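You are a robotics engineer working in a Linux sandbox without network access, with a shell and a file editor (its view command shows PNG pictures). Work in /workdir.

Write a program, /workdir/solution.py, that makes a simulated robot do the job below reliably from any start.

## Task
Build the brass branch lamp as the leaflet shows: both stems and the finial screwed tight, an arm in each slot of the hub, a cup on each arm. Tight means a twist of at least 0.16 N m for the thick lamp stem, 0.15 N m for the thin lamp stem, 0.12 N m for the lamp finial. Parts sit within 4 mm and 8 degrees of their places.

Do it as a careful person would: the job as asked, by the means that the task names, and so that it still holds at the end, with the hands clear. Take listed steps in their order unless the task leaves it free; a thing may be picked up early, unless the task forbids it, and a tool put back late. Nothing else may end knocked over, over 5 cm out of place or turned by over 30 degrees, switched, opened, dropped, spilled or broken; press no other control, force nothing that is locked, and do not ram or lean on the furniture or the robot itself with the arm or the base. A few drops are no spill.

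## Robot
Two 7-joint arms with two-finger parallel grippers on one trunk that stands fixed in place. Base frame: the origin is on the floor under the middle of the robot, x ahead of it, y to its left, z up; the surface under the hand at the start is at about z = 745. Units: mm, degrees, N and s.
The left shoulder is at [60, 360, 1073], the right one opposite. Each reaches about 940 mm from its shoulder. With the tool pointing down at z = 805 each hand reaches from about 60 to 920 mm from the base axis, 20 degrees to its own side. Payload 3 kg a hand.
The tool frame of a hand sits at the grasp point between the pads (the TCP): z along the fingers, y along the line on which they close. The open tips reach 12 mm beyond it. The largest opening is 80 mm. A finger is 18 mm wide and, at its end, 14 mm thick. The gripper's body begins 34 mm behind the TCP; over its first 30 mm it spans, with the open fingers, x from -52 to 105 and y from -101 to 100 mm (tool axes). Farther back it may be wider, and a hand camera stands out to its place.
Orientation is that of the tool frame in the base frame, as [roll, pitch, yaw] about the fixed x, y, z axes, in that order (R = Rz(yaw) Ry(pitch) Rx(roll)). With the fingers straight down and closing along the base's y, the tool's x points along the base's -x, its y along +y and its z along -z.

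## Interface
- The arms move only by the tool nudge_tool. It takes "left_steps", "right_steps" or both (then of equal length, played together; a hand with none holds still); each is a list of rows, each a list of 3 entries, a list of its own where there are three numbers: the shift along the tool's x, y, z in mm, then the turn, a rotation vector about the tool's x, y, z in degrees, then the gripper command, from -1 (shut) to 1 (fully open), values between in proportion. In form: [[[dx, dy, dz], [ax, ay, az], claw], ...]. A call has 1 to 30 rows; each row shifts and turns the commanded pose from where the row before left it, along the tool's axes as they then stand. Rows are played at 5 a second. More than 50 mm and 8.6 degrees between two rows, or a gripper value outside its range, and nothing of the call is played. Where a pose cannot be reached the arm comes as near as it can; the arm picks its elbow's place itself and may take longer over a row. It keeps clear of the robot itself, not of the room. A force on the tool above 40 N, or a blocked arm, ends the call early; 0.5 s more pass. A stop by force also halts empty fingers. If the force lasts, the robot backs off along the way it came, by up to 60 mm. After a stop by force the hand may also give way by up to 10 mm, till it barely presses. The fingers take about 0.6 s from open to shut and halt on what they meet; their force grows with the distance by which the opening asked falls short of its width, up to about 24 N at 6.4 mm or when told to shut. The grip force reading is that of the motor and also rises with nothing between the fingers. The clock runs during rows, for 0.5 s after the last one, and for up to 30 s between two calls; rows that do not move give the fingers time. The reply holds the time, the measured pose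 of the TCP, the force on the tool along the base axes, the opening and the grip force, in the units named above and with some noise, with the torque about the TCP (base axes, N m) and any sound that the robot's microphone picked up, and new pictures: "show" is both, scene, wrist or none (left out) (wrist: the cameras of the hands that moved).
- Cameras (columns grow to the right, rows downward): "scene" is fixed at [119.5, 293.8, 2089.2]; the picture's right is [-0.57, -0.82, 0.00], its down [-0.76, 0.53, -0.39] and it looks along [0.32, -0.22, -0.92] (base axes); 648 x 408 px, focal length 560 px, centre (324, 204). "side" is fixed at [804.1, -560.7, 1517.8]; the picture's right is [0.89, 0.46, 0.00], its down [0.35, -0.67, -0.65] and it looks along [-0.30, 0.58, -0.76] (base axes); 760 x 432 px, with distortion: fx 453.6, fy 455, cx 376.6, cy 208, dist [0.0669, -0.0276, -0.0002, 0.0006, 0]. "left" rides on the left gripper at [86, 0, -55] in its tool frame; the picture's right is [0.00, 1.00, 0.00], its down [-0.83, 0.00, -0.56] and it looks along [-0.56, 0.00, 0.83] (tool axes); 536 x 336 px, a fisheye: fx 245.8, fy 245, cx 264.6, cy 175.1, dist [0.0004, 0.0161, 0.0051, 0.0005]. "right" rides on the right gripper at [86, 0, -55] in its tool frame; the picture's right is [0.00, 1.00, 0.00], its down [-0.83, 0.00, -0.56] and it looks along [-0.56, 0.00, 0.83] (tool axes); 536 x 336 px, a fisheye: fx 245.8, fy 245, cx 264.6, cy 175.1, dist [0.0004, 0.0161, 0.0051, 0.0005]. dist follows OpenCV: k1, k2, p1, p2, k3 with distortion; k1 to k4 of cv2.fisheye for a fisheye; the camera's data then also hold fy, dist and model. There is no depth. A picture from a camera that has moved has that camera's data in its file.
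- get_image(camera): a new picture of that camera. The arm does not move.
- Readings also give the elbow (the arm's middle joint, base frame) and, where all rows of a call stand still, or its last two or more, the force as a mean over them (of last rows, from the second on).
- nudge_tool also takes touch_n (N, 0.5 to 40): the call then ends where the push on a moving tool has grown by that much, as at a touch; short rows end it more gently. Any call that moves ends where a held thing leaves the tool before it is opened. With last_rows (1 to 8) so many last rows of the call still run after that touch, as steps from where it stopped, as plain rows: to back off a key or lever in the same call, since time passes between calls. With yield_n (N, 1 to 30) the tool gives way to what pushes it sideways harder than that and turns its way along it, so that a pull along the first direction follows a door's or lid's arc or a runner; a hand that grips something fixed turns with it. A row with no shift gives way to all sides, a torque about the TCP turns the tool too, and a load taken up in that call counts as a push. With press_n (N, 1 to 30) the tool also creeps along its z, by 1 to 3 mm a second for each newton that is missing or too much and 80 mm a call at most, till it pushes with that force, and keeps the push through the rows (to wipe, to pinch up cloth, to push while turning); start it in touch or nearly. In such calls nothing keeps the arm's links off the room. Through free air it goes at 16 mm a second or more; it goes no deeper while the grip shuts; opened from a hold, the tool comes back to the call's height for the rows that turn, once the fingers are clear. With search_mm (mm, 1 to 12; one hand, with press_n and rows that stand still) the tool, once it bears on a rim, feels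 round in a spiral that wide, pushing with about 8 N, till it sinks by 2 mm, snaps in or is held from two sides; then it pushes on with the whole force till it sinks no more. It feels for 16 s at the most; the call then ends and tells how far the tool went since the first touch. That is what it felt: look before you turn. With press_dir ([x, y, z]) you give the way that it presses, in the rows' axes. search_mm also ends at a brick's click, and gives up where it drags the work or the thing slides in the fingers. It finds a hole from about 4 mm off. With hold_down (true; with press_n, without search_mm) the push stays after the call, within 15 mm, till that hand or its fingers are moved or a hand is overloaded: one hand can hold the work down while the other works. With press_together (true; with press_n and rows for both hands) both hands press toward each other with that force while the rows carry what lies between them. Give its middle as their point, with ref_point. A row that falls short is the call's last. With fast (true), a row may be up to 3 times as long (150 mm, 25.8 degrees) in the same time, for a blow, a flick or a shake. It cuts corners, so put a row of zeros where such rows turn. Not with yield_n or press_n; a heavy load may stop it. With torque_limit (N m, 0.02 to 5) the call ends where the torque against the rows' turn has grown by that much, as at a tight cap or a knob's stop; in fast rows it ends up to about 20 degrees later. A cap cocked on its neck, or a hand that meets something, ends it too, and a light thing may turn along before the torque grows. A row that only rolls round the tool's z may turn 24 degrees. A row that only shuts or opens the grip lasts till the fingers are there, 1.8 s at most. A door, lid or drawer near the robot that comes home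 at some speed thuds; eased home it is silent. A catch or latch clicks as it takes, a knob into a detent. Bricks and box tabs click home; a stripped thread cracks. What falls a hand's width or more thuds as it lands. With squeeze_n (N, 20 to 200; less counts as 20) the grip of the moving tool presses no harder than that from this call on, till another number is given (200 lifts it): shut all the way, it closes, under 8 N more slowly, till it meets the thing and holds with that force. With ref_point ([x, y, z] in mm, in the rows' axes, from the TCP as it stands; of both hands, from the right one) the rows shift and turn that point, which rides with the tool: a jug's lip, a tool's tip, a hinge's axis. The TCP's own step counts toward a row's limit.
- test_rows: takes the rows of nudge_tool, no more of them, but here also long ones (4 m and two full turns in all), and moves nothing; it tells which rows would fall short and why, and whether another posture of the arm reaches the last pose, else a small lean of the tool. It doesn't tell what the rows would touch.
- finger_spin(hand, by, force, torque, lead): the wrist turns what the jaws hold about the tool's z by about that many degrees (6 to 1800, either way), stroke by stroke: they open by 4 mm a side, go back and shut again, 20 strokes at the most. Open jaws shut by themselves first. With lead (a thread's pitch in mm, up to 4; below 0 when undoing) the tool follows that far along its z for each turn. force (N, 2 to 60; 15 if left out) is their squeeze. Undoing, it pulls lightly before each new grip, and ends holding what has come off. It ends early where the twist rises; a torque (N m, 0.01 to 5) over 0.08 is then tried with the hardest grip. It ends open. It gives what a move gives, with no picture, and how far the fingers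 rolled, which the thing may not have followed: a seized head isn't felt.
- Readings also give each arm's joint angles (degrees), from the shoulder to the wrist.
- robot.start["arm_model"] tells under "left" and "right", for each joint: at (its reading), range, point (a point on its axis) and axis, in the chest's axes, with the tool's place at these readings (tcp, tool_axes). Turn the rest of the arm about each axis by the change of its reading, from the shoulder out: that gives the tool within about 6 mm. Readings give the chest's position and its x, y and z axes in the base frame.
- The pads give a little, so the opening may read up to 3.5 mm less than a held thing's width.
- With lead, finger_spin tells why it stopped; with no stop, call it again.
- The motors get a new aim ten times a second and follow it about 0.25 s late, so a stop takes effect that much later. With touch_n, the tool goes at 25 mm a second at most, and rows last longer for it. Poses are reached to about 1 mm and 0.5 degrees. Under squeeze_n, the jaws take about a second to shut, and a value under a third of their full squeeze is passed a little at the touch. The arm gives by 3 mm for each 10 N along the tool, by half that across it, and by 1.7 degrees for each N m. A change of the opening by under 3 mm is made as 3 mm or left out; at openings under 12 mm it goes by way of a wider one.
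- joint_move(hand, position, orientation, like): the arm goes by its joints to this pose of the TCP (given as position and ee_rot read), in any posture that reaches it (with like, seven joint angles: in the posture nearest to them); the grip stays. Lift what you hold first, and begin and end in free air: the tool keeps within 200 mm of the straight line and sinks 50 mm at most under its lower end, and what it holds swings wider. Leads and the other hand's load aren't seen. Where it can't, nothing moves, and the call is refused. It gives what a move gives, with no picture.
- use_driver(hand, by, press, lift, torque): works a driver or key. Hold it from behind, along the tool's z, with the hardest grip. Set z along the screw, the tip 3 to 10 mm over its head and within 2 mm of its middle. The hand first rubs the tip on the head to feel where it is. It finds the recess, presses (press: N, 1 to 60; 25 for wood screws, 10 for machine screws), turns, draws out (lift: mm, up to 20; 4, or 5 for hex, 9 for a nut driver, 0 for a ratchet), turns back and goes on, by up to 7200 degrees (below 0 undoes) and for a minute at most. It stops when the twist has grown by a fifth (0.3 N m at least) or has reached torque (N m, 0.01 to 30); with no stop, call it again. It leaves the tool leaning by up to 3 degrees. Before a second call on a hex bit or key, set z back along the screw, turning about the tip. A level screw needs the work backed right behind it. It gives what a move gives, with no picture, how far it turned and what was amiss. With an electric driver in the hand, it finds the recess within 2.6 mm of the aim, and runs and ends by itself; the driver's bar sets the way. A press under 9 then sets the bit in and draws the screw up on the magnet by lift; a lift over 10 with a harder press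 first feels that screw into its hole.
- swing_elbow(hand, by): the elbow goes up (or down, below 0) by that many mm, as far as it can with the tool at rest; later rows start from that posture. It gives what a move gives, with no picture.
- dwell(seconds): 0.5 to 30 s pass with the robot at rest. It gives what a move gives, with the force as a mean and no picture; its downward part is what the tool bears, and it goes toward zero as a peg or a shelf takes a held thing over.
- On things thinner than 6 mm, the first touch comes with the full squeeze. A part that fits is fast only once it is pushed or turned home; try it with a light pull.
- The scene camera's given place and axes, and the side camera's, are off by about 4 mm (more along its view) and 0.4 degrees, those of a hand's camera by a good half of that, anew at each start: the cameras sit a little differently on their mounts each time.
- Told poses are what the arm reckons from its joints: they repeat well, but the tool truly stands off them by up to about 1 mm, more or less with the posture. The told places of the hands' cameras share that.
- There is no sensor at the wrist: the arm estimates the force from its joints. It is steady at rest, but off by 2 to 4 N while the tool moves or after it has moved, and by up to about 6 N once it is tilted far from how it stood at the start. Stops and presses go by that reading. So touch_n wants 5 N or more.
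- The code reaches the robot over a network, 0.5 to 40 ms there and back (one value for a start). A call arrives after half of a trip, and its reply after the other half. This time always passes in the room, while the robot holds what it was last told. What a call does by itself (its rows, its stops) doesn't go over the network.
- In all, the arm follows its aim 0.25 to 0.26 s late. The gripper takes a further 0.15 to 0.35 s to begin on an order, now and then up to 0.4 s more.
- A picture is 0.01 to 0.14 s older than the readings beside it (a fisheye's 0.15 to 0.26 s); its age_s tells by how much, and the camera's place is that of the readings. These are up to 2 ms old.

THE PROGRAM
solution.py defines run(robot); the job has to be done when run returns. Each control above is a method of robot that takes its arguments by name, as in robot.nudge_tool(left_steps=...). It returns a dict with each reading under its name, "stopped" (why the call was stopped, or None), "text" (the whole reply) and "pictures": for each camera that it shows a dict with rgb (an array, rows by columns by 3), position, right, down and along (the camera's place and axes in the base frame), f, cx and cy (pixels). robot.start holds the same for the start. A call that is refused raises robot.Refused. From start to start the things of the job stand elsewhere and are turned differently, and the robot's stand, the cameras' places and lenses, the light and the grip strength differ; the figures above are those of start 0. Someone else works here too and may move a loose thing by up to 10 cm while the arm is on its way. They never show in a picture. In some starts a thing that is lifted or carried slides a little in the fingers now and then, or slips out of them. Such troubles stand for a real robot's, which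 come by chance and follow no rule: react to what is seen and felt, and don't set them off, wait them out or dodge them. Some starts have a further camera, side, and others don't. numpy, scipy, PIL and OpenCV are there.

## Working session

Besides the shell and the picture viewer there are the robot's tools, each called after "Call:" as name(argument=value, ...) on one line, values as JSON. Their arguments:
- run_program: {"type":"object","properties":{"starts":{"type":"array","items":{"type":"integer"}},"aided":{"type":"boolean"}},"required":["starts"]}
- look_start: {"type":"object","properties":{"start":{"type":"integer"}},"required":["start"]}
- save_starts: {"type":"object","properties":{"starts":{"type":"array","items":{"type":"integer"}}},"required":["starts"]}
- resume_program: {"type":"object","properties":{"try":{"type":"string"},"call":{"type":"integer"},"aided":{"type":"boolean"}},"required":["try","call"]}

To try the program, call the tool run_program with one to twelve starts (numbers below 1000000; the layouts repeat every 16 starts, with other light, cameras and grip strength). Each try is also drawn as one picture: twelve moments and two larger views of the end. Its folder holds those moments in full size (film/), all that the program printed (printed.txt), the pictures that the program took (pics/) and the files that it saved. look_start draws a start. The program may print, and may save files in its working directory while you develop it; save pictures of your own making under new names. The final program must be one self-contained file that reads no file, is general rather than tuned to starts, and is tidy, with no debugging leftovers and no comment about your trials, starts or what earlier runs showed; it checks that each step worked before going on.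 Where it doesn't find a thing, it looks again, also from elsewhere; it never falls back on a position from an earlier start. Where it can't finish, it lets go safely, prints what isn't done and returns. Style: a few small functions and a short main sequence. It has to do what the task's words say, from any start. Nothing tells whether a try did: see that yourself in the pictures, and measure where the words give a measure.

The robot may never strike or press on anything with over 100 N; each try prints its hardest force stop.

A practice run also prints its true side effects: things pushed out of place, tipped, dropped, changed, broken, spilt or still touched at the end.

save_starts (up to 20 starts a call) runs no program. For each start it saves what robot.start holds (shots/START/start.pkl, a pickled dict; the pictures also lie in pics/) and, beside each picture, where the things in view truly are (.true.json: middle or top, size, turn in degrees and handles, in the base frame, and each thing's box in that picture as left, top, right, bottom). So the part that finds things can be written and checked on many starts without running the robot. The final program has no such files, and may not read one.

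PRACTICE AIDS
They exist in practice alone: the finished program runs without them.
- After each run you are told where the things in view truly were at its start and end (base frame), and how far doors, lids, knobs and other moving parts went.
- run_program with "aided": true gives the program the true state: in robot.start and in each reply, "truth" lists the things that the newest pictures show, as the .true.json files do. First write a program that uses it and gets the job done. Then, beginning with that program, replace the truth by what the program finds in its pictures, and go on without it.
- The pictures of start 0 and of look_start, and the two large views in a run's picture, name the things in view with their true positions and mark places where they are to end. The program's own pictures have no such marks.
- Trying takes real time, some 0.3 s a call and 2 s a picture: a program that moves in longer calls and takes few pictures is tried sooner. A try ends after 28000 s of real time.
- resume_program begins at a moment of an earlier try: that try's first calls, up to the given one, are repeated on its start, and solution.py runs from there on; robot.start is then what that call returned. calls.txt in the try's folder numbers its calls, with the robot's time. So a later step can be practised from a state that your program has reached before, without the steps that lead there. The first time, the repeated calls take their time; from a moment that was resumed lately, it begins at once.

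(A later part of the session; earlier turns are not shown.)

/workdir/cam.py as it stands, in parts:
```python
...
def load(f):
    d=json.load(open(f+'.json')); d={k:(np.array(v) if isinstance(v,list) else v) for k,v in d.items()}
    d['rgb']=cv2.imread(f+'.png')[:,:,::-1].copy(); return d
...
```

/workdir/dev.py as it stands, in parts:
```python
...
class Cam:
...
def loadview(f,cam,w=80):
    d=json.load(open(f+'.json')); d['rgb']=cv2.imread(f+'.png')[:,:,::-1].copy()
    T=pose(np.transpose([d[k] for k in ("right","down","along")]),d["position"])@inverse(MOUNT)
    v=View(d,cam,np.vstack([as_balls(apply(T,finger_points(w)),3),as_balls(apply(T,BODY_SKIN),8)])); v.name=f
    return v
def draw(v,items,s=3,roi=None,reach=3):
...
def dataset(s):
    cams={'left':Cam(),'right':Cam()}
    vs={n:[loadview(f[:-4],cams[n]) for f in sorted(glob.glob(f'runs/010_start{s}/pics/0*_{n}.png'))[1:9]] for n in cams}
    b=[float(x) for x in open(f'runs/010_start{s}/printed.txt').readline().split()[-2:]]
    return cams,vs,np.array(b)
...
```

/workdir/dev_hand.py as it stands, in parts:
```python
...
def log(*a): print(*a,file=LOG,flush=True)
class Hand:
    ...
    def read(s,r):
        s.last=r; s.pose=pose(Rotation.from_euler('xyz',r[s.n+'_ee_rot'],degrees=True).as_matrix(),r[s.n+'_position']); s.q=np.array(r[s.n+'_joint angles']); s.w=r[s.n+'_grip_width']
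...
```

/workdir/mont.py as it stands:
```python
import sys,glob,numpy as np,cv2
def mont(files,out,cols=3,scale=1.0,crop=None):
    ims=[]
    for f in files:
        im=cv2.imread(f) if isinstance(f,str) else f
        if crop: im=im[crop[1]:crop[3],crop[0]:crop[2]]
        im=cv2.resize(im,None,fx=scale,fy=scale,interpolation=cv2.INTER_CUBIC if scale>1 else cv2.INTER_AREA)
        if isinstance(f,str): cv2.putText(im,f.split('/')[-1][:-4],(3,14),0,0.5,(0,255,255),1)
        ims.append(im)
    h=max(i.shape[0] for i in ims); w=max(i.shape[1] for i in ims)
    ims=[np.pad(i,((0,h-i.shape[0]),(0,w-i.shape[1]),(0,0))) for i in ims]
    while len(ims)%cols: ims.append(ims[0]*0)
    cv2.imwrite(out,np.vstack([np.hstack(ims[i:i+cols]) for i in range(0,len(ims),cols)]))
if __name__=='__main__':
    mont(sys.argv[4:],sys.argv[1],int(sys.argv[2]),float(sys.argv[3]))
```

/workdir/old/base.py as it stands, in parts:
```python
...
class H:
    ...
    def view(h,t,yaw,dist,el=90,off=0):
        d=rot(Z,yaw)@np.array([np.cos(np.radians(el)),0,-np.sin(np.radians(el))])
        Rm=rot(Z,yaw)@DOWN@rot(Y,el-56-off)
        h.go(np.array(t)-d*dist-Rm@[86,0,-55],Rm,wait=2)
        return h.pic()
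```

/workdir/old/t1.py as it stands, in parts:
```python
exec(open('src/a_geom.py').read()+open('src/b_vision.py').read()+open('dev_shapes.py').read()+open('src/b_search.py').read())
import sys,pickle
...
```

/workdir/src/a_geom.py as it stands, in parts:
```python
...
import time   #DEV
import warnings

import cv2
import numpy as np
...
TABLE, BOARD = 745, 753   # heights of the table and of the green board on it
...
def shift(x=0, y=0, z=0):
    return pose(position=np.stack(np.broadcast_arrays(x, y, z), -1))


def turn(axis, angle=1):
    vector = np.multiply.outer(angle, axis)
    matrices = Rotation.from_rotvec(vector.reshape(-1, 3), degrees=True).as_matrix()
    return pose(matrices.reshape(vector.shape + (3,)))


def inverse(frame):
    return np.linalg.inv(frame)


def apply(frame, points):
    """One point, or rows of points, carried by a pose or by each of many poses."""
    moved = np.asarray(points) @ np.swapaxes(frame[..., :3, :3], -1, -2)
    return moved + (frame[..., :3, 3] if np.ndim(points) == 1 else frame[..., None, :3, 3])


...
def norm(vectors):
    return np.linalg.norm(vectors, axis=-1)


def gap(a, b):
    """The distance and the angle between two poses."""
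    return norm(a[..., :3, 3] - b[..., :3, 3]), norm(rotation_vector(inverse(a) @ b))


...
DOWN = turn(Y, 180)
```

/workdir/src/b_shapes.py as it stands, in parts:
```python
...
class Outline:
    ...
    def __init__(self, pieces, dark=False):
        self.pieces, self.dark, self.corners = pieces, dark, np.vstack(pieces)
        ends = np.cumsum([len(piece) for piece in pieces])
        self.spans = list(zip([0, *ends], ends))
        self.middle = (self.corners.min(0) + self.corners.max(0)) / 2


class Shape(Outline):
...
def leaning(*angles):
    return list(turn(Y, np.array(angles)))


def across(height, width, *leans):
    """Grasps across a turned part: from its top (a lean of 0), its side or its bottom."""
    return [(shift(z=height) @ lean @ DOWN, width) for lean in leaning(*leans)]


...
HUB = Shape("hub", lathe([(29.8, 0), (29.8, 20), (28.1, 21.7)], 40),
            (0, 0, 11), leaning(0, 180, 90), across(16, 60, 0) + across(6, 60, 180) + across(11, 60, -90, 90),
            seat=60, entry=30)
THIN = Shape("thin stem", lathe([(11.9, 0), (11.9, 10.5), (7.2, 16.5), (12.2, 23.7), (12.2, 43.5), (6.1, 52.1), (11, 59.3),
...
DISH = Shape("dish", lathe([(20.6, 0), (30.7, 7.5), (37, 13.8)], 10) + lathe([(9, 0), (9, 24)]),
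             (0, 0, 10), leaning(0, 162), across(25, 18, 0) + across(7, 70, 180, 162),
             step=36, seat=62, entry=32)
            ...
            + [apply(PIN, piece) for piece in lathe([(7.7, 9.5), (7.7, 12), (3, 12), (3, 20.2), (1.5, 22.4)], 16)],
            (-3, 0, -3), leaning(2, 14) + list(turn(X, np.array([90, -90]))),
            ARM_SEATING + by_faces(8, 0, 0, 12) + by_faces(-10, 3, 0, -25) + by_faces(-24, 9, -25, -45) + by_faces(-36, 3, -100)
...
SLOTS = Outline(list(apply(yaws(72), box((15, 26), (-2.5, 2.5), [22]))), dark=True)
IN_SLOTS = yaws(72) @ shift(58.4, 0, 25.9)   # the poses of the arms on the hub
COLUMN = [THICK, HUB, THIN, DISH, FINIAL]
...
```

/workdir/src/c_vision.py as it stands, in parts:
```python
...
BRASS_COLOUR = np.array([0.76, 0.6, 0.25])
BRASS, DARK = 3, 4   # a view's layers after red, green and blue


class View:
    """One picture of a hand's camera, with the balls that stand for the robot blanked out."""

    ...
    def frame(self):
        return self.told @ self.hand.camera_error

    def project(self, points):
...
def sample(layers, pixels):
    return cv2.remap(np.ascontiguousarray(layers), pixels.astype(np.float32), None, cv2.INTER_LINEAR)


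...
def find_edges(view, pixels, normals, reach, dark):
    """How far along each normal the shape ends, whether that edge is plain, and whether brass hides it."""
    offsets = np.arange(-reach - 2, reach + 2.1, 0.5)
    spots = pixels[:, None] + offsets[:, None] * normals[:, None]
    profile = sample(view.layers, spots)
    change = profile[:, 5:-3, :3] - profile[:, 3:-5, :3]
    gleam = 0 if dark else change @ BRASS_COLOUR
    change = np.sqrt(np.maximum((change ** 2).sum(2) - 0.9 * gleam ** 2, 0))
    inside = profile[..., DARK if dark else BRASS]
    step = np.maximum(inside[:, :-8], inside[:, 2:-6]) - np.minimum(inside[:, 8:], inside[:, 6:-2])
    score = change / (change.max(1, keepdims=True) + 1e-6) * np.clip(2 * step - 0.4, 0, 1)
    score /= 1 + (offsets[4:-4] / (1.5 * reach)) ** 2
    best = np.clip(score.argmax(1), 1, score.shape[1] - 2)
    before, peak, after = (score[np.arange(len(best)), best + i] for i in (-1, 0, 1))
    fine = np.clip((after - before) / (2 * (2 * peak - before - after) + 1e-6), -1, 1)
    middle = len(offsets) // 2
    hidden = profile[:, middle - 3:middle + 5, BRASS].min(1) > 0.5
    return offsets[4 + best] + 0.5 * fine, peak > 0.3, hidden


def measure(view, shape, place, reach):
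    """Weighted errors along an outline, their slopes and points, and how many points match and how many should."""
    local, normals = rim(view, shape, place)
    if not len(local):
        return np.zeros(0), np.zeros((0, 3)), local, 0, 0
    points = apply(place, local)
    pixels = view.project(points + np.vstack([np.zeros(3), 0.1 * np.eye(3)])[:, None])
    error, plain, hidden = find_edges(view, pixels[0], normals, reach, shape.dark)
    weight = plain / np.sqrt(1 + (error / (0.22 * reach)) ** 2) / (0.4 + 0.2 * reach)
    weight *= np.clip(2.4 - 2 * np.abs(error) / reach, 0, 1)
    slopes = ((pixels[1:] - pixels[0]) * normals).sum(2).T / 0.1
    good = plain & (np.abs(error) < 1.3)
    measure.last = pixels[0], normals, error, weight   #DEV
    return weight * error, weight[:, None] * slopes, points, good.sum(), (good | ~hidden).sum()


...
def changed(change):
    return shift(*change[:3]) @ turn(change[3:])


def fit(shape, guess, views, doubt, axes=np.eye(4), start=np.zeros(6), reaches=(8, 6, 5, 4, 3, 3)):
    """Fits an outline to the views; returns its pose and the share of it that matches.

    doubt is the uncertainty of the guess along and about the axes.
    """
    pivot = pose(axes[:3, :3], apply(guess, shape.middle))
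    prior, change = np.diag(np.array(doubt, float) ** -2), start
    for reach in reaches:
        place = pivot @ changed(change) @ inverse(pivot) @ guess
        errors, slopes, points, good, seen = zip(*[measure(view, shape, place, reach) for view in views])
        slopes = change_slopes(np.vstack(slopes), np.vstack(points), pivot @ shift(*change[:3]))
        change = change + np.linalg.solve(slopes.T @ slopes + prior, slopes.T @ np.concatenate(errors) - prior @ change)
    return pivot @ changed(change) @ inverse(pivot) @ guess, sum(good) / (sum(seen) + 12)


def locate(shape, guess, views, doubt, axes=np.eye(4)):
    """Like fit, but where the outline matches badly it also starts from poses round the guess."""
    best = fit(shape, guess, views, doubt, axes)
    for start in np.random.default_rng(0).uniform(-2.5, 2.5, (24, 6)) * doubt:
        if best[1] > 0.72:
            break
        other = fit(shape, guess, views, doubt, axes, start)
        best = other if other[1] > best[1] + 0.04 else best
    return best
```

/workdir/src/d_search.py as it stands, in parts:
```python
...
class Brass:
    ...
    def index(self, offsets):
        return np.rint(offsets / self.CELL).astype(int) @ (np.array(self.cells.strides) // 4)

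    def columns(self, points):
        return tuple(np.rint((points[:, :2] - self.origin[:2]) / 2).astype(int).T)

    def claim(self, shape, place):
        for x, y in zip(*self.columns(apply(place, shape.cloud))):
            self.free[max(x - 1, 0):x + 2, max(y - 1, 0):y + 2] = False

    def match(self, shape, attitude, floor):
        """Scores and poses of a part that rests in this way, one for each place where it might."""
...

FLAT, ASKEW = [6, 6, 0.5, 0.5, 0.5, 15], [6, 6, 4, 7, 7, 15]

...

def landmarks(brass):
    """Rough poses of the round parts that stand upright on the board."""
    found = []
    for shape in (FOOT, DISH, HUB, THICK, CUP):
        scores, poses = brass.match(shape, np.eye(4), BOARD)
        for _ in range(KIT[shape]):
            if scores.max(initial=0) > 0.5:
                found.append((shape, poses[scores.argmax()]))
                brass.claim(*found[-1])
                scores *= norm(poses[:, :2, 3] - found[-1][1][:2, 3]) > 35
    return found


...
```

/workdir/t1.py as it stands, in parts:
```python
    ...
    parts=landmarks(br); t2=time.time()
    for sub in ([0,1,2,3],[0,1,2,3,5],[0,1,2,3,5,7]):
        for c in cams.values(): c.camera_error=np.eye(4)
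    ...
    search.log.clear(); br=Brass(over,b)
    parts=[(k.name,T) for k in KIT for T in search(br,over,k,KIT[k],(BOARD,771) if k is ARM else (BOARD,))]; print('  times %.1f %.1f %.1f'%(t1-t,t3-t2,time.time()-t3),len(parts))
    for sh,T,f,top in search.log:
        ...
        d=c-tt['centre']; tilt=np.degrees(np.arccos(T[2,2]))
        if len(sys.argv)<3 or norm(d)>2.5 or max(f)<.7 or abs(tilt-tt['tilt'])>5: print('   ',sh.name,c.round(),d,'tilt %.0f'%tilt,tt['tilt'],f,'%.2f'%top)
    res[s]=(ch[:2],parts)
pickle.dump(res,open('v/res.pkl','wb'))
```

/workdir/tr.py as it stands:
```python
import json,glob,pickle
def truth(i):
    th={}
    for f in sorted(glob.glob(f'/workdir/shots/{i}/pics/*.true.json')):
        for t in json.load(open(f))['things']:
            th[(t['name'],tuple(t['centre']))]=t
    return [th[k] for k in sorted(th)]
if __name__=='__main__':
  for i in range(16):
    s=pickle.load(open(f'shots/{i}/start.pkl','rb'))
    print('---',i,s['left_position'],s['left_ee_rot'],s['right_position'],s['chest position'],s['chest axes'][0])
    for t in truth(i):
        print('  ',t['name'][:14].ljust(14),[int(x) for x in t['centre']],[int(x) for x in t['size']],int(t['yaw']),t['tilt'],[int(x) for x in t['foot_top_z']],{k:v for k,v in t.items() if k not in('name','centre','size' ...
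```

```bash
cd /workdir && cat > t2.py <<'E'
from dev import *
res=pickle.load(open('v/res.pkl','rb'))
ims=[]
for s,c in ((6,[721,227,776]),(11,[771,227,776]),(14,[671,277,776]),(7,[514,225,755])):
    cams,vs,b=dataset(s)
    for cam,e in zip(cams.values(),res[s][0]): cam.camera_error=changed(e)
    T=shift(*c)@turn(Z,-90)@turn(Y,2)@shift(*-ARM.middle)@shift(x=-1.3) if s!=7 else shift(*c)@turn(Z,36)@turn(X,85)
    T2,sup=fit(ARM,T,vs['left'][:4],ASKEW); print(s,sup,(T2-T)[:3,3],ARM.middle)
    for v in vs['left'][:4]:
        ims.append(draw(v,[(ARM,T2)],s=3,roi=(c,200)))
mont(ims,'v/a.png',4)
E
python3 t2.py
```

```text
6 0.7904411764705882 [-0.46 -0.76  0.44] [-1.65  0.   -0.05]
11 0.7970479704797048 [ 0.23 -1.37  0.32] [-1.65  0.   -0.05]
14 0.7934782608695652 [-0.24 -1.25  0.06] [-1.65  0.   -0.05]
7 0.9156626506024096 [1.15 0.85 1.03] [-1.65  0.   -0.05]
```

View /workdir/v/a.png

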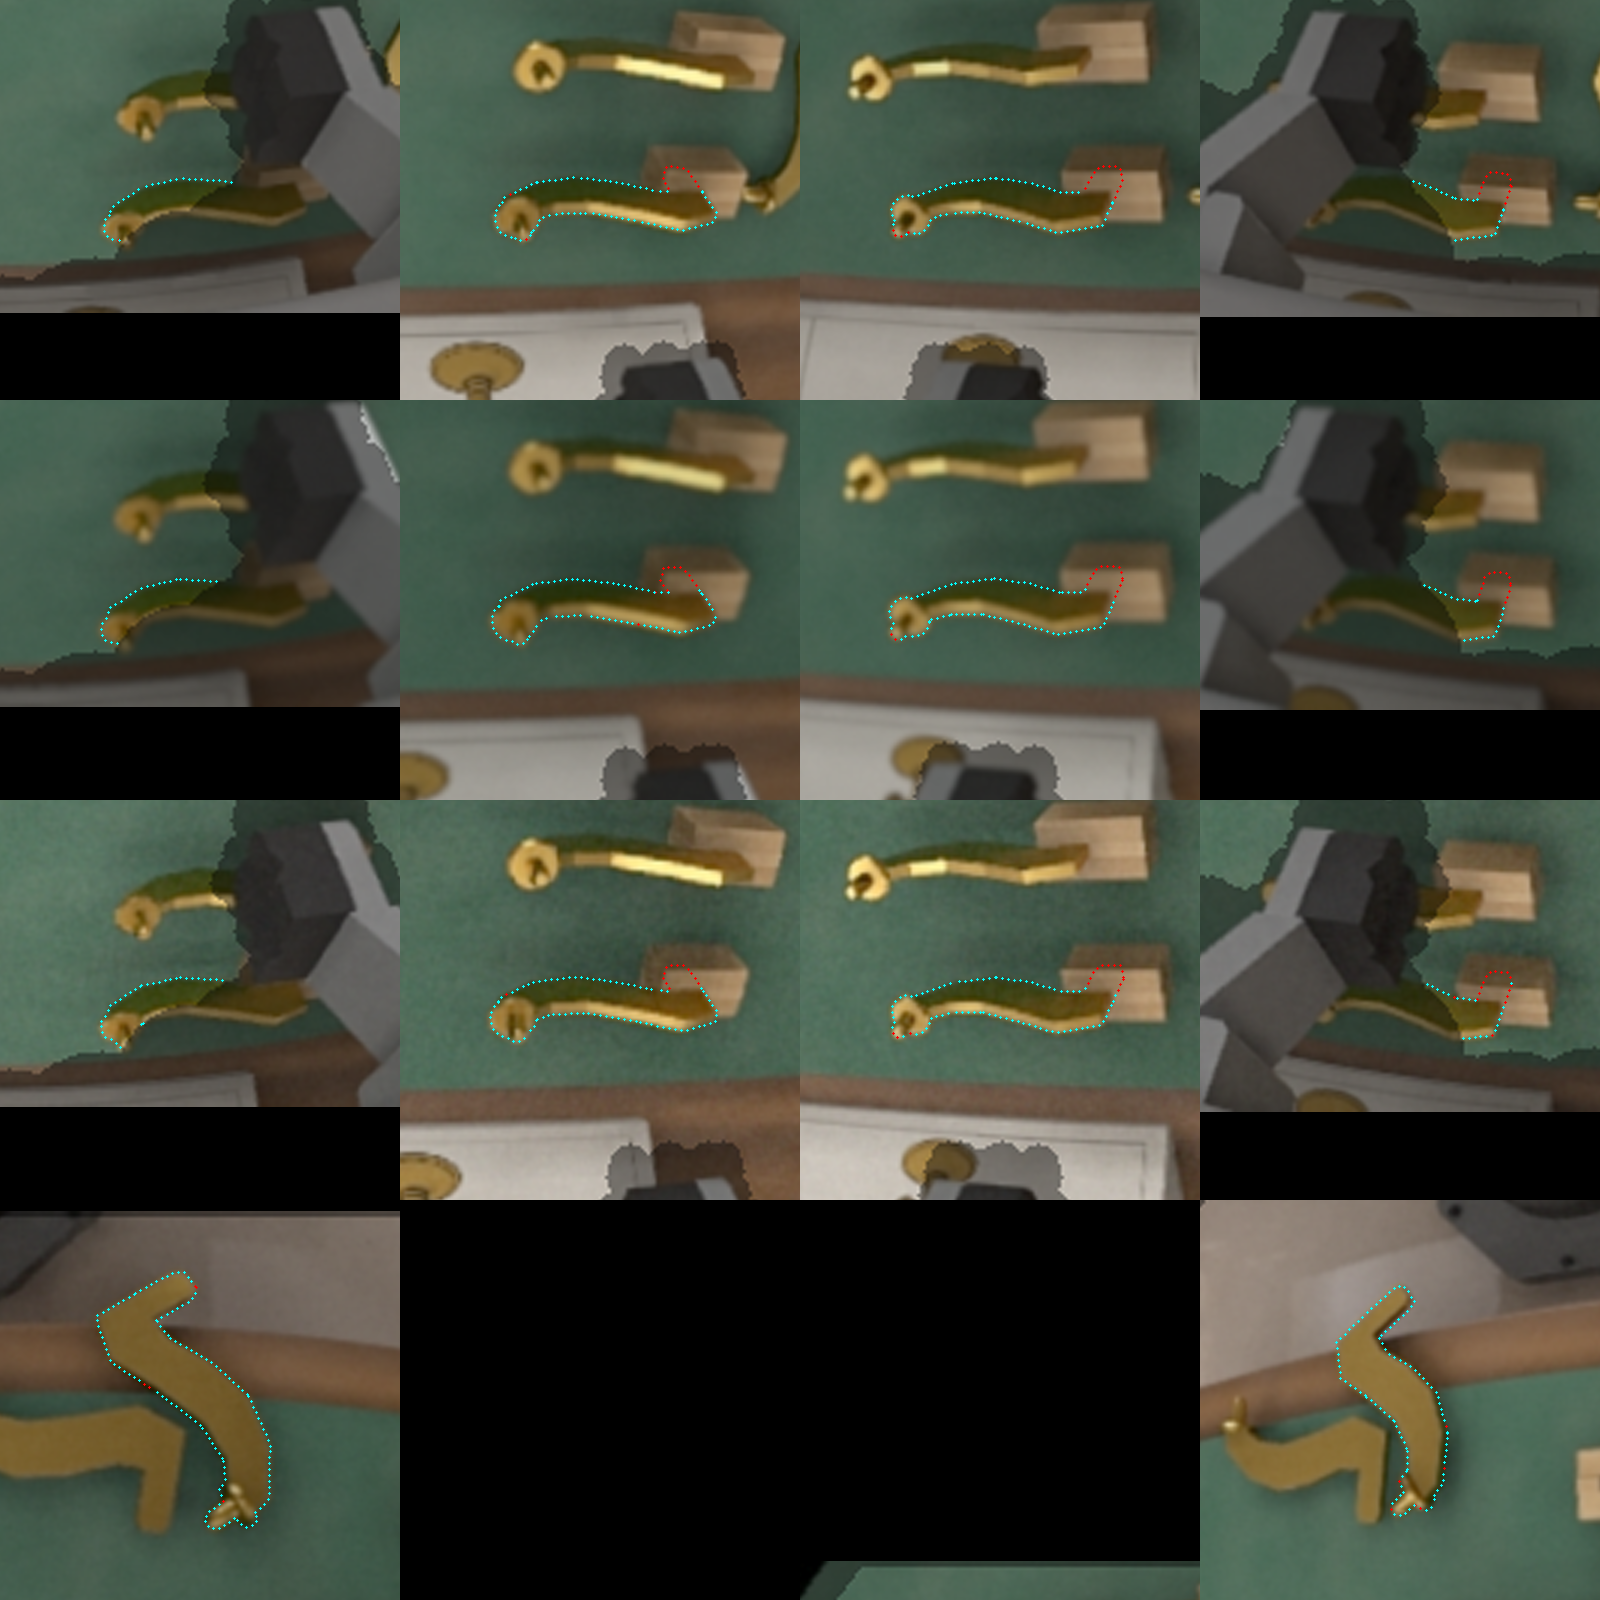

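```bash
cd /workdir && python3 - <<'E'
import re
def sub(f,a,b,n=1):
    s=open(f).read(); assert a in s,(f,a); open(f,'w').write(s.replace(a,b,n))
sub('src/a_geom.py','import warnings\n','import warnings\nfrom collections import namedtuple\n')
f='src/b_shapes.py'
sub(f,"        self.middle = (self.corners.min(0) + self.corners.max(0)) / 2\n","        self.middle = (self.corners.min(0) + self.corners.max(0)) / 2\n        self.outlines = [self]\n")
sub(f,'''across(16, 60, 0) + across(6, 60, 180) + across(11, 60, -90, 90),
            seat=60, entry=30)''','''[(turn(Z, yaw) @ shift(z=16) @ DOWN, 60) for yaw in (0, 36)]
            + across(6, 60, 180) + across(11, 60, -90, 90), seating=2, step=72, seat=60, entry=30)''')
sub(f,"leaning(0, 162), across(25","leaning(0, 180, 162), across(25")
sub(f,"leaning(2, 14) + list(turn(X, np.array([90, -90]))),","leaning(2, 14) + list(turn(Y, -4) @ turn(X, np.array([90, -90]))),")
sub(f,"IN_SLOTS =","HUB.outlines.append(SLOTS)\nIN_SLOTS =")
f='src/c_vision.py'
sub(f,"BRASS, DARK = 3, 4   # a view's layers after red, green and blue\n","""BRASS, DARK = 3, 4   # a view's layers after red, green and blue

# A fitted pose, the share of the outline that matches, and by how many the matching points outnumber the others.
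Fit = namedtuple("Fit", "pose support merit")
""")
sub(f,"hidden = profile[:, middle - 3:middle + 5, BRASS].min(1) > 0.5","hidden = (profile[:, middle - 3:middle + 5, BRASS].min(1) > 0.5) & (not dark)")
sub(f,"    if not len(local):\n        return np.zeros(0), np.zeros((0, 3)), local, 0, 0","    if not len(local) or shape.dark and apply(inverse(place), view.frame[:3, 3])[2] < 50:\n        return np.zeros(0), np.zeros((0, 3)), np.zeros((0, 3)), 0, 0")
sub(f,'''    """Fits an outline to the views; returns its pose and the share of it that matches.

    doubt is the uncertainty of the guess along and about the axes.
    """''','''    """Fits a shape to the views; doubt is the uncertainty of the guess along and about the axes."""''')
sub(f,"zip(*[measure(view, shape, place, reach) for view in views])","zip(*[measure(view, outline, place, reach)\n                                                   for view in views for outline in shape.outlines])")
sub(f,"return pivot @ changed(change) @ inverse(pivot) @ guess, sum(good) / (sum(seen) + 12)","return Fit(pivot @ changed(change) @ inverse(pivot) @ guess, sum(good) / (sum(seen) + 12), 2 * sum(good) - sum(seen))")
sub(f,"if best[1] > 0.72","if best.support > 0.72")
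sub(f,"other[1] > best[1] + 0.04","other.merit > best.merit + 5")
f='src/d_search.py'
s=open(f).read(); a=s.index('FLAT, ASKEW'); b=s.index('def landmarks')
s=s[:a]+'''FLAT, ASKEW = [6, 6, 0.3, 0.3, 0.3, 15], [6, 6, 4, 7, 7, 15]


def fit_resting(shape, guess, views):
    """Fits a part that rests flat, or else one that leans on something."""
    best = fit(shape, guess, views, FLAT)
    if 0.3 < best.support < 0.85:
        askew = fit(shape, best.pose, views, ASKEW)
        best = max(best, askew._replace(merit=0.85 * askew.merit), key=lambda result: result.merit)
    return best


def search(brass, views, shape, wanted, floors):
    """Finds up to so many parts of a shape; returns their poses."""
    matches = [brass.match(shape, attitude, floor) for attitude in shape.rests for floor in floors]
    scores, poses = (np.concatenate(column) for column in zip(*matches))
    middles, found = apply(poses, shape.middle), []
    for _ in range(wanted + 5):
        scores = scores * brass.free[brass.columns(apply(poses, shape.core))]
        if len(found) == wanted or not scores.any():
            break
        near = np.flatnonzero((norm(middles - middles[scores.argmax()]) < 16) & (scores > 0.6 * scores.max()))
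        top = scores.max()   #DEV
        fits = []
        while len(fits) < 12 and scores[near].any() and not any(result.support > 0.88 > shape.step / 72 for result in fits):
            best = near[scores[near].argmax()]
            fits.append(fit_resting(shape, poses[best], views))
            distance, angle = gap(poses[near], poses[best])
            scores[near[(distance < 9) & (angle < 10)]] = 0
        best = max(fits, key=lambda result: result.merit)
        search.log.append((shape, best.pose, [round(float(f[1]), 2) for f in fits], top))  #DEV
        if best.support > 0.58:
            found.append(best.pose)
            brass.claim(shape, best.pose)
    return found
search.log = []  #DEV


'''+s[b:]
s=s.replace(" and not any(result.support > 0.88 > shape.step / 72 for result in fits)","")
open(f,'w').write(s)
sub('t1.py',"(BOARD,771) if","(BOARD,BOARD-4,773) if")
sub('t1.py',"for sub in ([0,1,2,3],[0,1,2,3,5],[0,1,2,3,5,7]):","for sub in ():")
sub('t1.py',"print('   ',sh.name,c.round(),d,","print('   ',sh.name,c.round(),d,(np.degrees(np.arctan2(T[1,0],T[0,0]))-tt['yaw']+36)%72-36 if sh is HUB else '',")
sub('t1.py',"if len(sys.argv)<3 or","if len(sys.argv)<3 or sh is HUB or")
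E
time python3 t1.py 1 2 4 6 7 8 9 11 12 13 14 15
```

```text
  1  8 [-0.45  0.11  1.15  0.16 -0.11  0.07  3.39  0.22  5.84 -0.08  0.03  0.07]
  times 0.6 0.5 5.2 16
    hub [766. -99. 764.] [0.76 0.62 0.35] -17.90294057332244 tilt 0 0 [0.74, 0.78, 0.94, 0.79, 0.78, 0.94, 0.94, 0.94, 0.79, 0.78, 0.94, 0.94] 0.59
    arm [718. 279. 775.] [ 1.6   1.63 -1.25]  tilt 2 2 [0.78, 0.51, 0.27, 0.5, 0.5, 0.79, 0.5, 0.44, 0.21, 0.16, 0.46, 0.74] 0.45
  2  8 [-1.03 -0.05  0.75  0.    0.09  0.01 -1.35  1.62 -4.39 -0.12  0.04  0.36]
  times 0.5 0.4 6.0 16
    hub [524. -47. 764.] [ 0.03 -0.59  0.23] -17.68870530987175 tilt 0 0 [0.83, 0.86, 0.83, 0.83, 0.83, 0.86, 0.86, 0.86, 0.83, 0.82, 0.86, 0.82] 0.72
  4  8 [ 0.89 -0.15  1.53 -0.21 -0.09  0.33  0.22  1.77 -0.26 -0.13  0.02  0.19]
  times 0.5 0.5 6.0 16
    hub [597. -62. 764.] [-0.18 -0.96  0.11] -18.533690017687007 tilt 0 0 [0.81, 0.81, 0.94, 0.8, 0.81, 0.8, 0.93, 0.93, 0.93, 0.94] 0.61
    thin stem [460. 233. 765.] [-70.98 343.66 -35.16]  tilt 89 0 [0.21, 0.23, 0.24, 0.32, 0.3, 0.24, 0.2, 0.13, 0.14, 0.23, 0.27, 0.21] 0.56
    thin stem [460. 264. 765.] [-70.8  375.43 -34.76]  tilt 90 0 [0.25, 0.29, 0.19, 0.15, 0.25, 0.29, 0.22, 0.24, 0.18, 0.14, 0.15, 0.17] 0.54
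    thin stem [412. 286. 765.] [-118.69  396.82  -34.99]  tilt 90 0 [0.28, 0.29, 0.21, 0.26, 0.29, 0.27, 0.22, 0.27, 0.22, 0.16, 0.19, 0.09] 0.53
    arm [635. 334. 772.] [ 1.17  1.   -2.43]  tilt 2 2 [0.85, 0.44, 0.31, 0.22, 0.28, 0.85, 0.23, 0.26, 0.85, 0.5, 0.37, 0.14] 0.49
  6  8 [-0.88  2.   -1.68  0.19  0.21 -0.21 -0.17  0.25 -1.33  0.04 -0.1   0.13]
  times 0.5 0.4 6.0 16
    hub [ 651. -122.  764.] [ 0.23 -0.16 -0.03] -17.892053230767004 tilt 0 0 [0.85, 0.84, 0.85, 0.84, 0.9, 0.9, 0.85, 0.9, 0.91] 0.60
    arm [720. 215. 777.] [ -0.64 -12.4    0.86]  tilt 8 2 [0.49, 0.3, 0.48, 0.23, 0.5, 0.29, 0.22, 0.47, 0.23, 0.52, 0.2, 0.48] 0.55
  7  8 [ 0.39  4.33  0.02 -0.02  0.14  0.06 -2.26  1.15  0.44 -0.12  0.21 -0.05]
  times 0.5 0.4 5.5 16
    hub [707. -79. 764.] [ 0.31 -0.47  0.1 ] -17.913205737129225 tilt 0 0 [0.84, 0.83, 0.93, 0.83, 0.83, 0.83, 0.92, 0.92, 0.92, 0.91] 0.61
  8  9 [-0.4   0.38 -3.19 -0.09  0.47  0.18  0.23 -0.28 -3.77 -0.04  0.3   0.09]
  times 0.5 0.6 7.0 16
    hub [ 704. -219.  764.] [-0.77 -1.01 -0.07] -17.720054952397533 tilt 0 0 [0.79, 0.79, 0.93, 0.79, 0.92, 0.91, 0.79, 0.93, 0.93, 0.79, 0.79, 0.92] 0.59
    thin stem [ 670. -377.  765.] [ -3.49 -31.25   0.33]  tilt 90 90 [0.52, 0.51, 0.49, 0.45, 0.44, 0.19, 0.44, 0.28, 0.37, 0.35, 0.41, 0.22] 0.52
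    arm [487. 116. 758.] [ 0.27 -1.    0.95]  tilt 90 78 [0.86, 0.87, 0.49, 0.91, 0.9, 0.48] 0.73
    arm [721. 214. 776.] [ -0.31 -13.1    0.05]  tilt 8 2 [0.44, 0.44, 0.22, 0.47, 0.25, 0.28, 0.23, 0.45, 0.21, 0.47, 0.54, 0.22] 0.55
    arm [507. -86. 787.] [-10.13 -92.88  29.24]  tilt 14 90 [0.21, 0.2, 0.11, 0.15, 0.17, 0.17, 0.18, 0.13, 0.23, 0.11, 0.14, 0.19] 0.42
    arm [ 656. -342.  759.] [ 139.07 -349.18    0.6 ]  tilt 91 90 [0.49, 0.51, 0.21, 0.53, 0.47, 0.42, 0.46, 0.51, 0.31, 0.29, 0.15, 0.16] 0.42
  9  9 [ 2.75  0.48  1.06  0.16 -0.06  0.04  0.36 -0.27 -3.54 -0.13 -0.1  -0.07]
  times 0.5 0.6 7.7 16
    hub [ 741. -142.  764.] [-0.02 -0.1  -0.07] -17.913862338924076 tilt 0 0 [0.84, 0.84, 0.84, 0.85, 0.94, 0.95, 0.94, 0.84, 0.94, 0.84] 0.58
    arm [771. 165. 776.] [ -0.3  -11.6    0.25]  tilt 7 2 [0.45, 0.43, 0.43, 0.23, 0.45, 0.27, 0.26, 0.23, 0.44, 0.3, 0.23, 0.52] 0.56
    arm [ 749. -301.  756.] [ -21.93 -478.15  -19.8 ]  tilt 88 2 [0.44, 0.41, 0.44, 0.39, 0.44, 0.36, 0.38, 0.48, 0.37, 0.29, 0.39, 0.41] 0.43
    arm [ 574. -172.  778.] [  42.12 -340.3    20.18]  tilt 90 90 [0.26, 0.23, 0.19, 0.15, 0.13, 0.1, 0.24, 0.12, 0.08, 0.13, 0.19, 0.17] 0.42
 11  9 [-0.56  2.13  4.16 -0.05  0.21  0.18 -2.64  0.61 -0.38 -0.07  0.15  0.33]
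  times 0.5 0.5 6.9 16
    hub [ 718. -153.  763.] [ 0.12 -0.53 -0.59] 22.825381414132423 tilt 180 0 [0.72, 0.75, 0.75, 0.94, 0.95, 0.75, 0.94, 0.94, 0.95, 0.75, 0.94, 0.75] 0.57
    thin stem [517. 264. 763.] [-113.99  424.87  -37.49]  tilt 84 0 [0.21, 0.2, 0.26, 0.26, 0.33, 0.31, 0.26, 0.18, 0.2, 0.19, 0.2, 0.17] 0.61
    arm [771. 215. 777.] [ -0.1  -12.27   0.86]  tilt 7 2 [0.49, 0.5, 0.44, 0.24, 0.22, 0.27, 0.47, 0.52, 0.46, 0.2, 0.22, 0.49] 0.55
    arm [ 574. -122.  778.] [  56.11 -265.25   22.23]  tilt 90 91 [0.26, 0.18, 0.18, 0.22, 0.17, 0.17, 0.17, 0.22, 0.08, 0.26, 0.11, 0.14] 0.42
    arm [559. -80. 763.] [  41.48 -223.21    7.28]  tilt 14 91 [0.2, 0.21, 0.16, 0.14, 0.2, 0.22, 0.2, 0.17, 0.16, 0.22, 0.16, 0.14] 0.42
    arm [ 579. -345.  763.] [  60.94 -487.73    7.26]  tilt 14 91 [0.21, 0.27, 0.17, 0.23, 0.15, 0.21, 0.22, 0.25, 0.17, 0.08, 0.11, 0.19] 0.42
    arm [ 739. -297.  778.] [ 220.94 -439.73   21.96]  tilt 90 91 [0.22, 0.16, 0.19] 0.42
 12  7 [-0.21  0.95 -8.13 -0.2   0.1  -0.19 -0.58 -0.52 -2.03 -0.01 -0.32  0.04]
  times 0.5 0.4 6.0 16
    dish [524. 454. 766.] [0.45 1.6  1.2 ]  tilt 180 0 [0.88, 0.91, 0.89, 0.9, 0.9, 0.86, 0.9, 0.9, 0.91, 0.89, 0.9, 0.91] 0.91
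    hub [592. -42. 764.] [ 0.5  -0.6   0.32] -18.35077137095007 tilt 0 0 [0.78, 0.78, 0.79, 0.84, 0.79, 0.85, 0.79, 0.85, 0.85] 0.52
    arm [682. -54. 755.] [ 222.64 -196.06   -2.69]  tilt 80 90 [0.46, 0.39, 0.41, 0.28] 0.45
    arm [ 507. -258.  770.] [  48.08 -400.04   12.34]  tilt 2 90 [0.21, 0.19, 0.17, 0.17, 0.2, 0.21, 0.21, 0.23, 0.11] 0.43
 13  8 [-0.51  0.15 -2.23  0.2  -0.02  0.1   0.23 -0.76  2.14  0.04  0.07  0.34]
  times 0.5 0.5 5.1 16
    hub [625.  -1. 764.] [-0.4  -0.14  0.15] -17.712544382308465 tilt 0 0 [0.88, 0.88, 0.94, 0.88, 0.88, 0.94, 0.94, 0.94] 0.65
    arm [476. 140. 758.] [-0.34  0.46  0.1 ]  tilt 90 99 [0.86, 0.53, 0.85, 0.43, 0.9, 0.42, 0.39] 0.79
 14  8 [ 0.68 -0.64  2.04  0.04  0.28  0.07 -2.04  0.87  2.74  0.01 -0.04  0.29]
  times 0.4 0.5 5.7 16
    hub [663. -47. 764.] [ 0.24 -0.93 -0.17] -18.151359819377547 tilt 0 0 [0.81, 0.81, 0.81, 0.92, 0.81, 0.91, 0.91, 0.91, 0.92, 0.8, 0.82, 0.82] 0.59
 15  8 [ 2.34  1.79 -0.88  0.23  0.01 -0.08 -2.93 -1.23  1.73 -0.15 -0.03 -0.19]
  times 0.4 0.4 5.7 16
    dish [592. 361. 766.] [0.51 1.79 1.08]  tilt 180 0 [0.89, 0.9, 0.85, 0.91, 0.75, 0.91, 0.91, 0.91, 0.92, 0.91, 0.9, 0.9] 0.91
    hub [ 585. -103.  764.] [0.22 0.11 0.27] -18.263318973115048 tilt 0 0 [0.94, 0.86, 0.85, 0.93, 0.85, 0.93, 0.85, 0.94, 0.93] 0.68
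real	1m27.383s
user	1m33.376s
sys	0m3.671s
```

```bash
cd /workdir && cat > t2.py <<'E'
from dev import *
res=pickle.load(open('v/res.pkl','rb'))
ims=[]
for s,c,yaw in ((11,[718,-152,753],-67),(8,[705,-218,753],-171)):
    cams,vs,b=dataset(s)
    for cam,e in zip(cams.values(),res[s][0]): cam.camera_error=changed(e)
    T=shift(*c)@turn(Z,yaw-18)
    T2,sup,m=fit(HUB,T,vs['right'][:4],FLAT); print(s,sup,m,(T2-T)[:3,3])
    for v in vs['right'][2:6]:
        ims.append(draw(v,[(HUB,T2),(SLOTS,T2)],s=4,roi=(c,200)))
    for v in vs['right'][2:6]:
        v.layers[...,:3]=v.layers[...,4:]*255
        ims.append(draw(v,[],s=4,roi=(c,200)))
mont(ims,'v/a.png',4)
E
python3 t2.py
```

```text
11 0.8278688524590164 332 [ 0.15 -0.61  0.54]
8 0.8675496688741722 345 [-0.87 -0.97  0.07]
```

View /workdir/v/a.png

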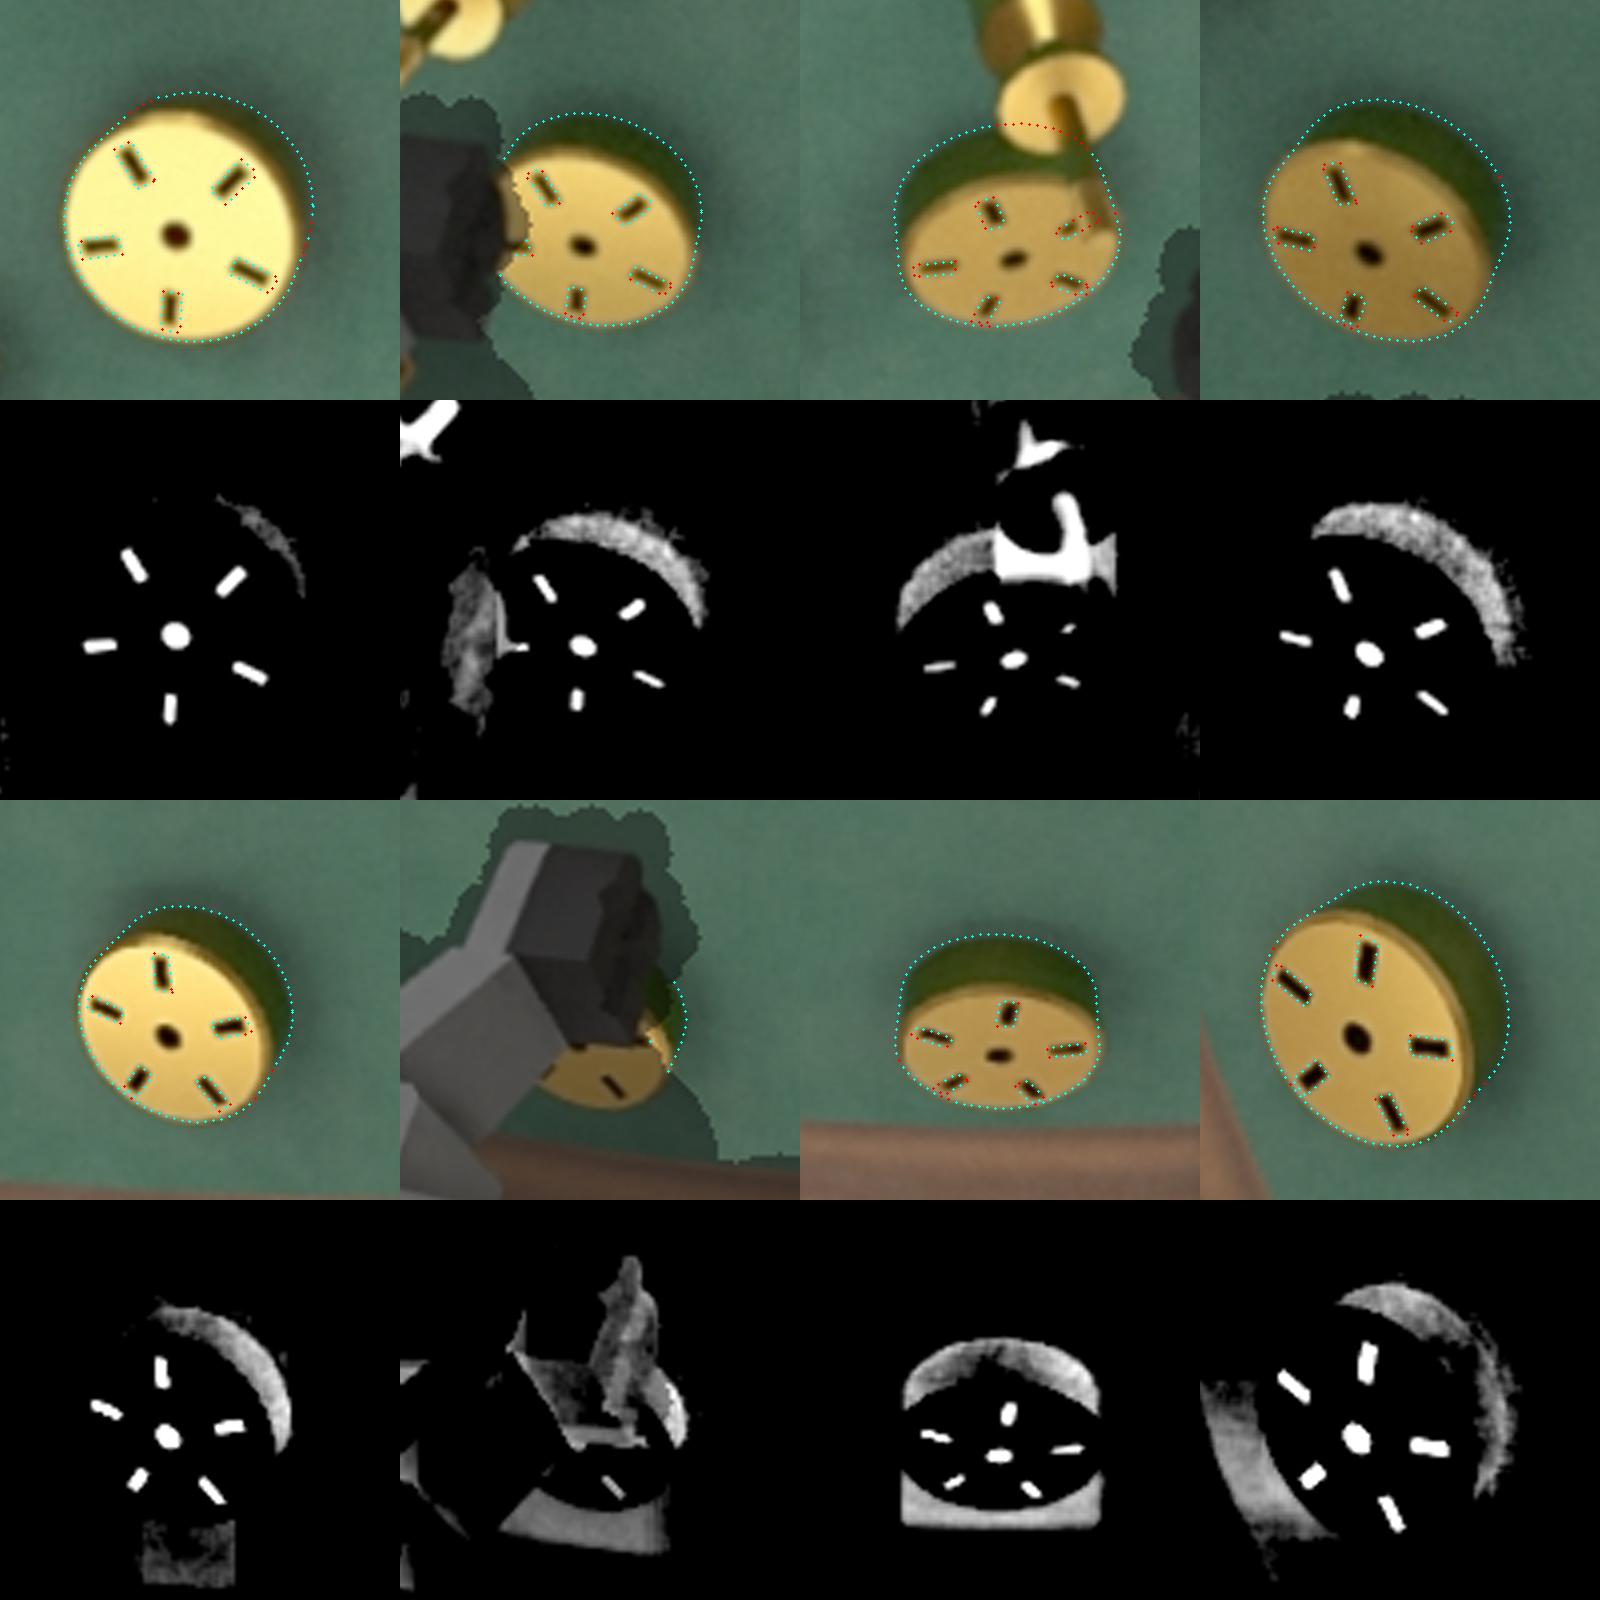

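```bash
cd /workdir && cat > t2.py <<'E'
from dev import *
PAR,CAMS,ITEMS=pickle.load(open('v/ba.pkl','rb'))
e=[c for s,c in CAMS if s==0]; print(e)
cam=Cam(e[1])
vs=[loadview('runs/003_start0/pics/'+n,cam) for n in('027_right','030_right','034_right')]
best=max([fit(HUB,shift(741,-61,753)@turn(Z,y),vs,FLAT) for y in range(0,72,12)],key=lambda f:f.merit); print(best)
T=best.pose
ims=[]
for v in vs:
  for k in range(5):
    gx,gy=np.meshgrid(np.arange(8,32,.1),np.arange(-8,8,.1))
    P=apply(T@turn(Z,72*k),np.stack([gx,gy,gx*0+22],-1).reshape(-1,3)).reshape(gx.shape+(3,))
    im=sample(v.layers,v.project(P))[...,:3]
    r=im[70:90,:,0].mean(0)**2.2; h=(r[50]+r[190])/4+r[100:140].mean()/2; i=np.flatnonzero(r[30:195]<h)+30
    c=im[:,100:140,0].mean(1)**2.2; j=np.flatnonzero(c<(c[20]+c[140])/4+c[80]/2)
    print(k,8+i[0]*.1,8+i[-1]*.1,-8+j[0]*.1,-8+j[-1]*.1)
    ims.append(im[...,::-1].astype('uint8'))
mont(ims,'v/a.png',5)
E
python3 t2.py
```

```text
[array([ 2.02, -1.12,  0.62, -0.33, -0.08,  0.45]), array([-4.47, -1.57,  2.05, -0.97,  1.51, -0.34])]
Fit(pose=array([[  0.8 ,  -0.6 ,   0.01, 740.6 ],
       [  0.6 ,   0.8 ,  -0.01, -60.25],
       [ -0.  ,   0.01,   1.  , 751.7 ],
       [  0.  ,   0.  ,   0.  ,   1.  ]]), support=np.float64(0.701058201058201), merit=np.int64(468))
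0 14.3 24.7 -2.3999999999999995 2.3000000000000007
1 14.5 24.6 -1.7999999999999998 2.700000000000001
2 15.3 27.400000000000002 -1.8999999999999995 7.600000000000001
3 11.0 24.900000000000002 -2.5 2.1000000000000014
4 14.600000000000001 24.7 -2.6999999999999993 2.0
0 14.8 25.2 -2.3999999999999995 2.200000000000001
1 14.5 24.7 -8.0 2.0
2 15.100000000000001 27.3 -2.0999999999999996 7.9
3 11.0 24.6 -2.3 2.4000000000000004
4 14.7 25.0 -2.3 2.3000000000000007
0 15.5 25.7 -2.1999999999999993 2.5
1 15.0 25.2 -2.3999999999999995 2.6000000000000014
2 14.9 25.400000000000002 -2.3 2.1000000000000014
3 14.5 24.5 -2.3999999999999995 2.4000000000000004
4 15.0 24.900000000000002 -1.5999999999999996 3.200000000000001
```

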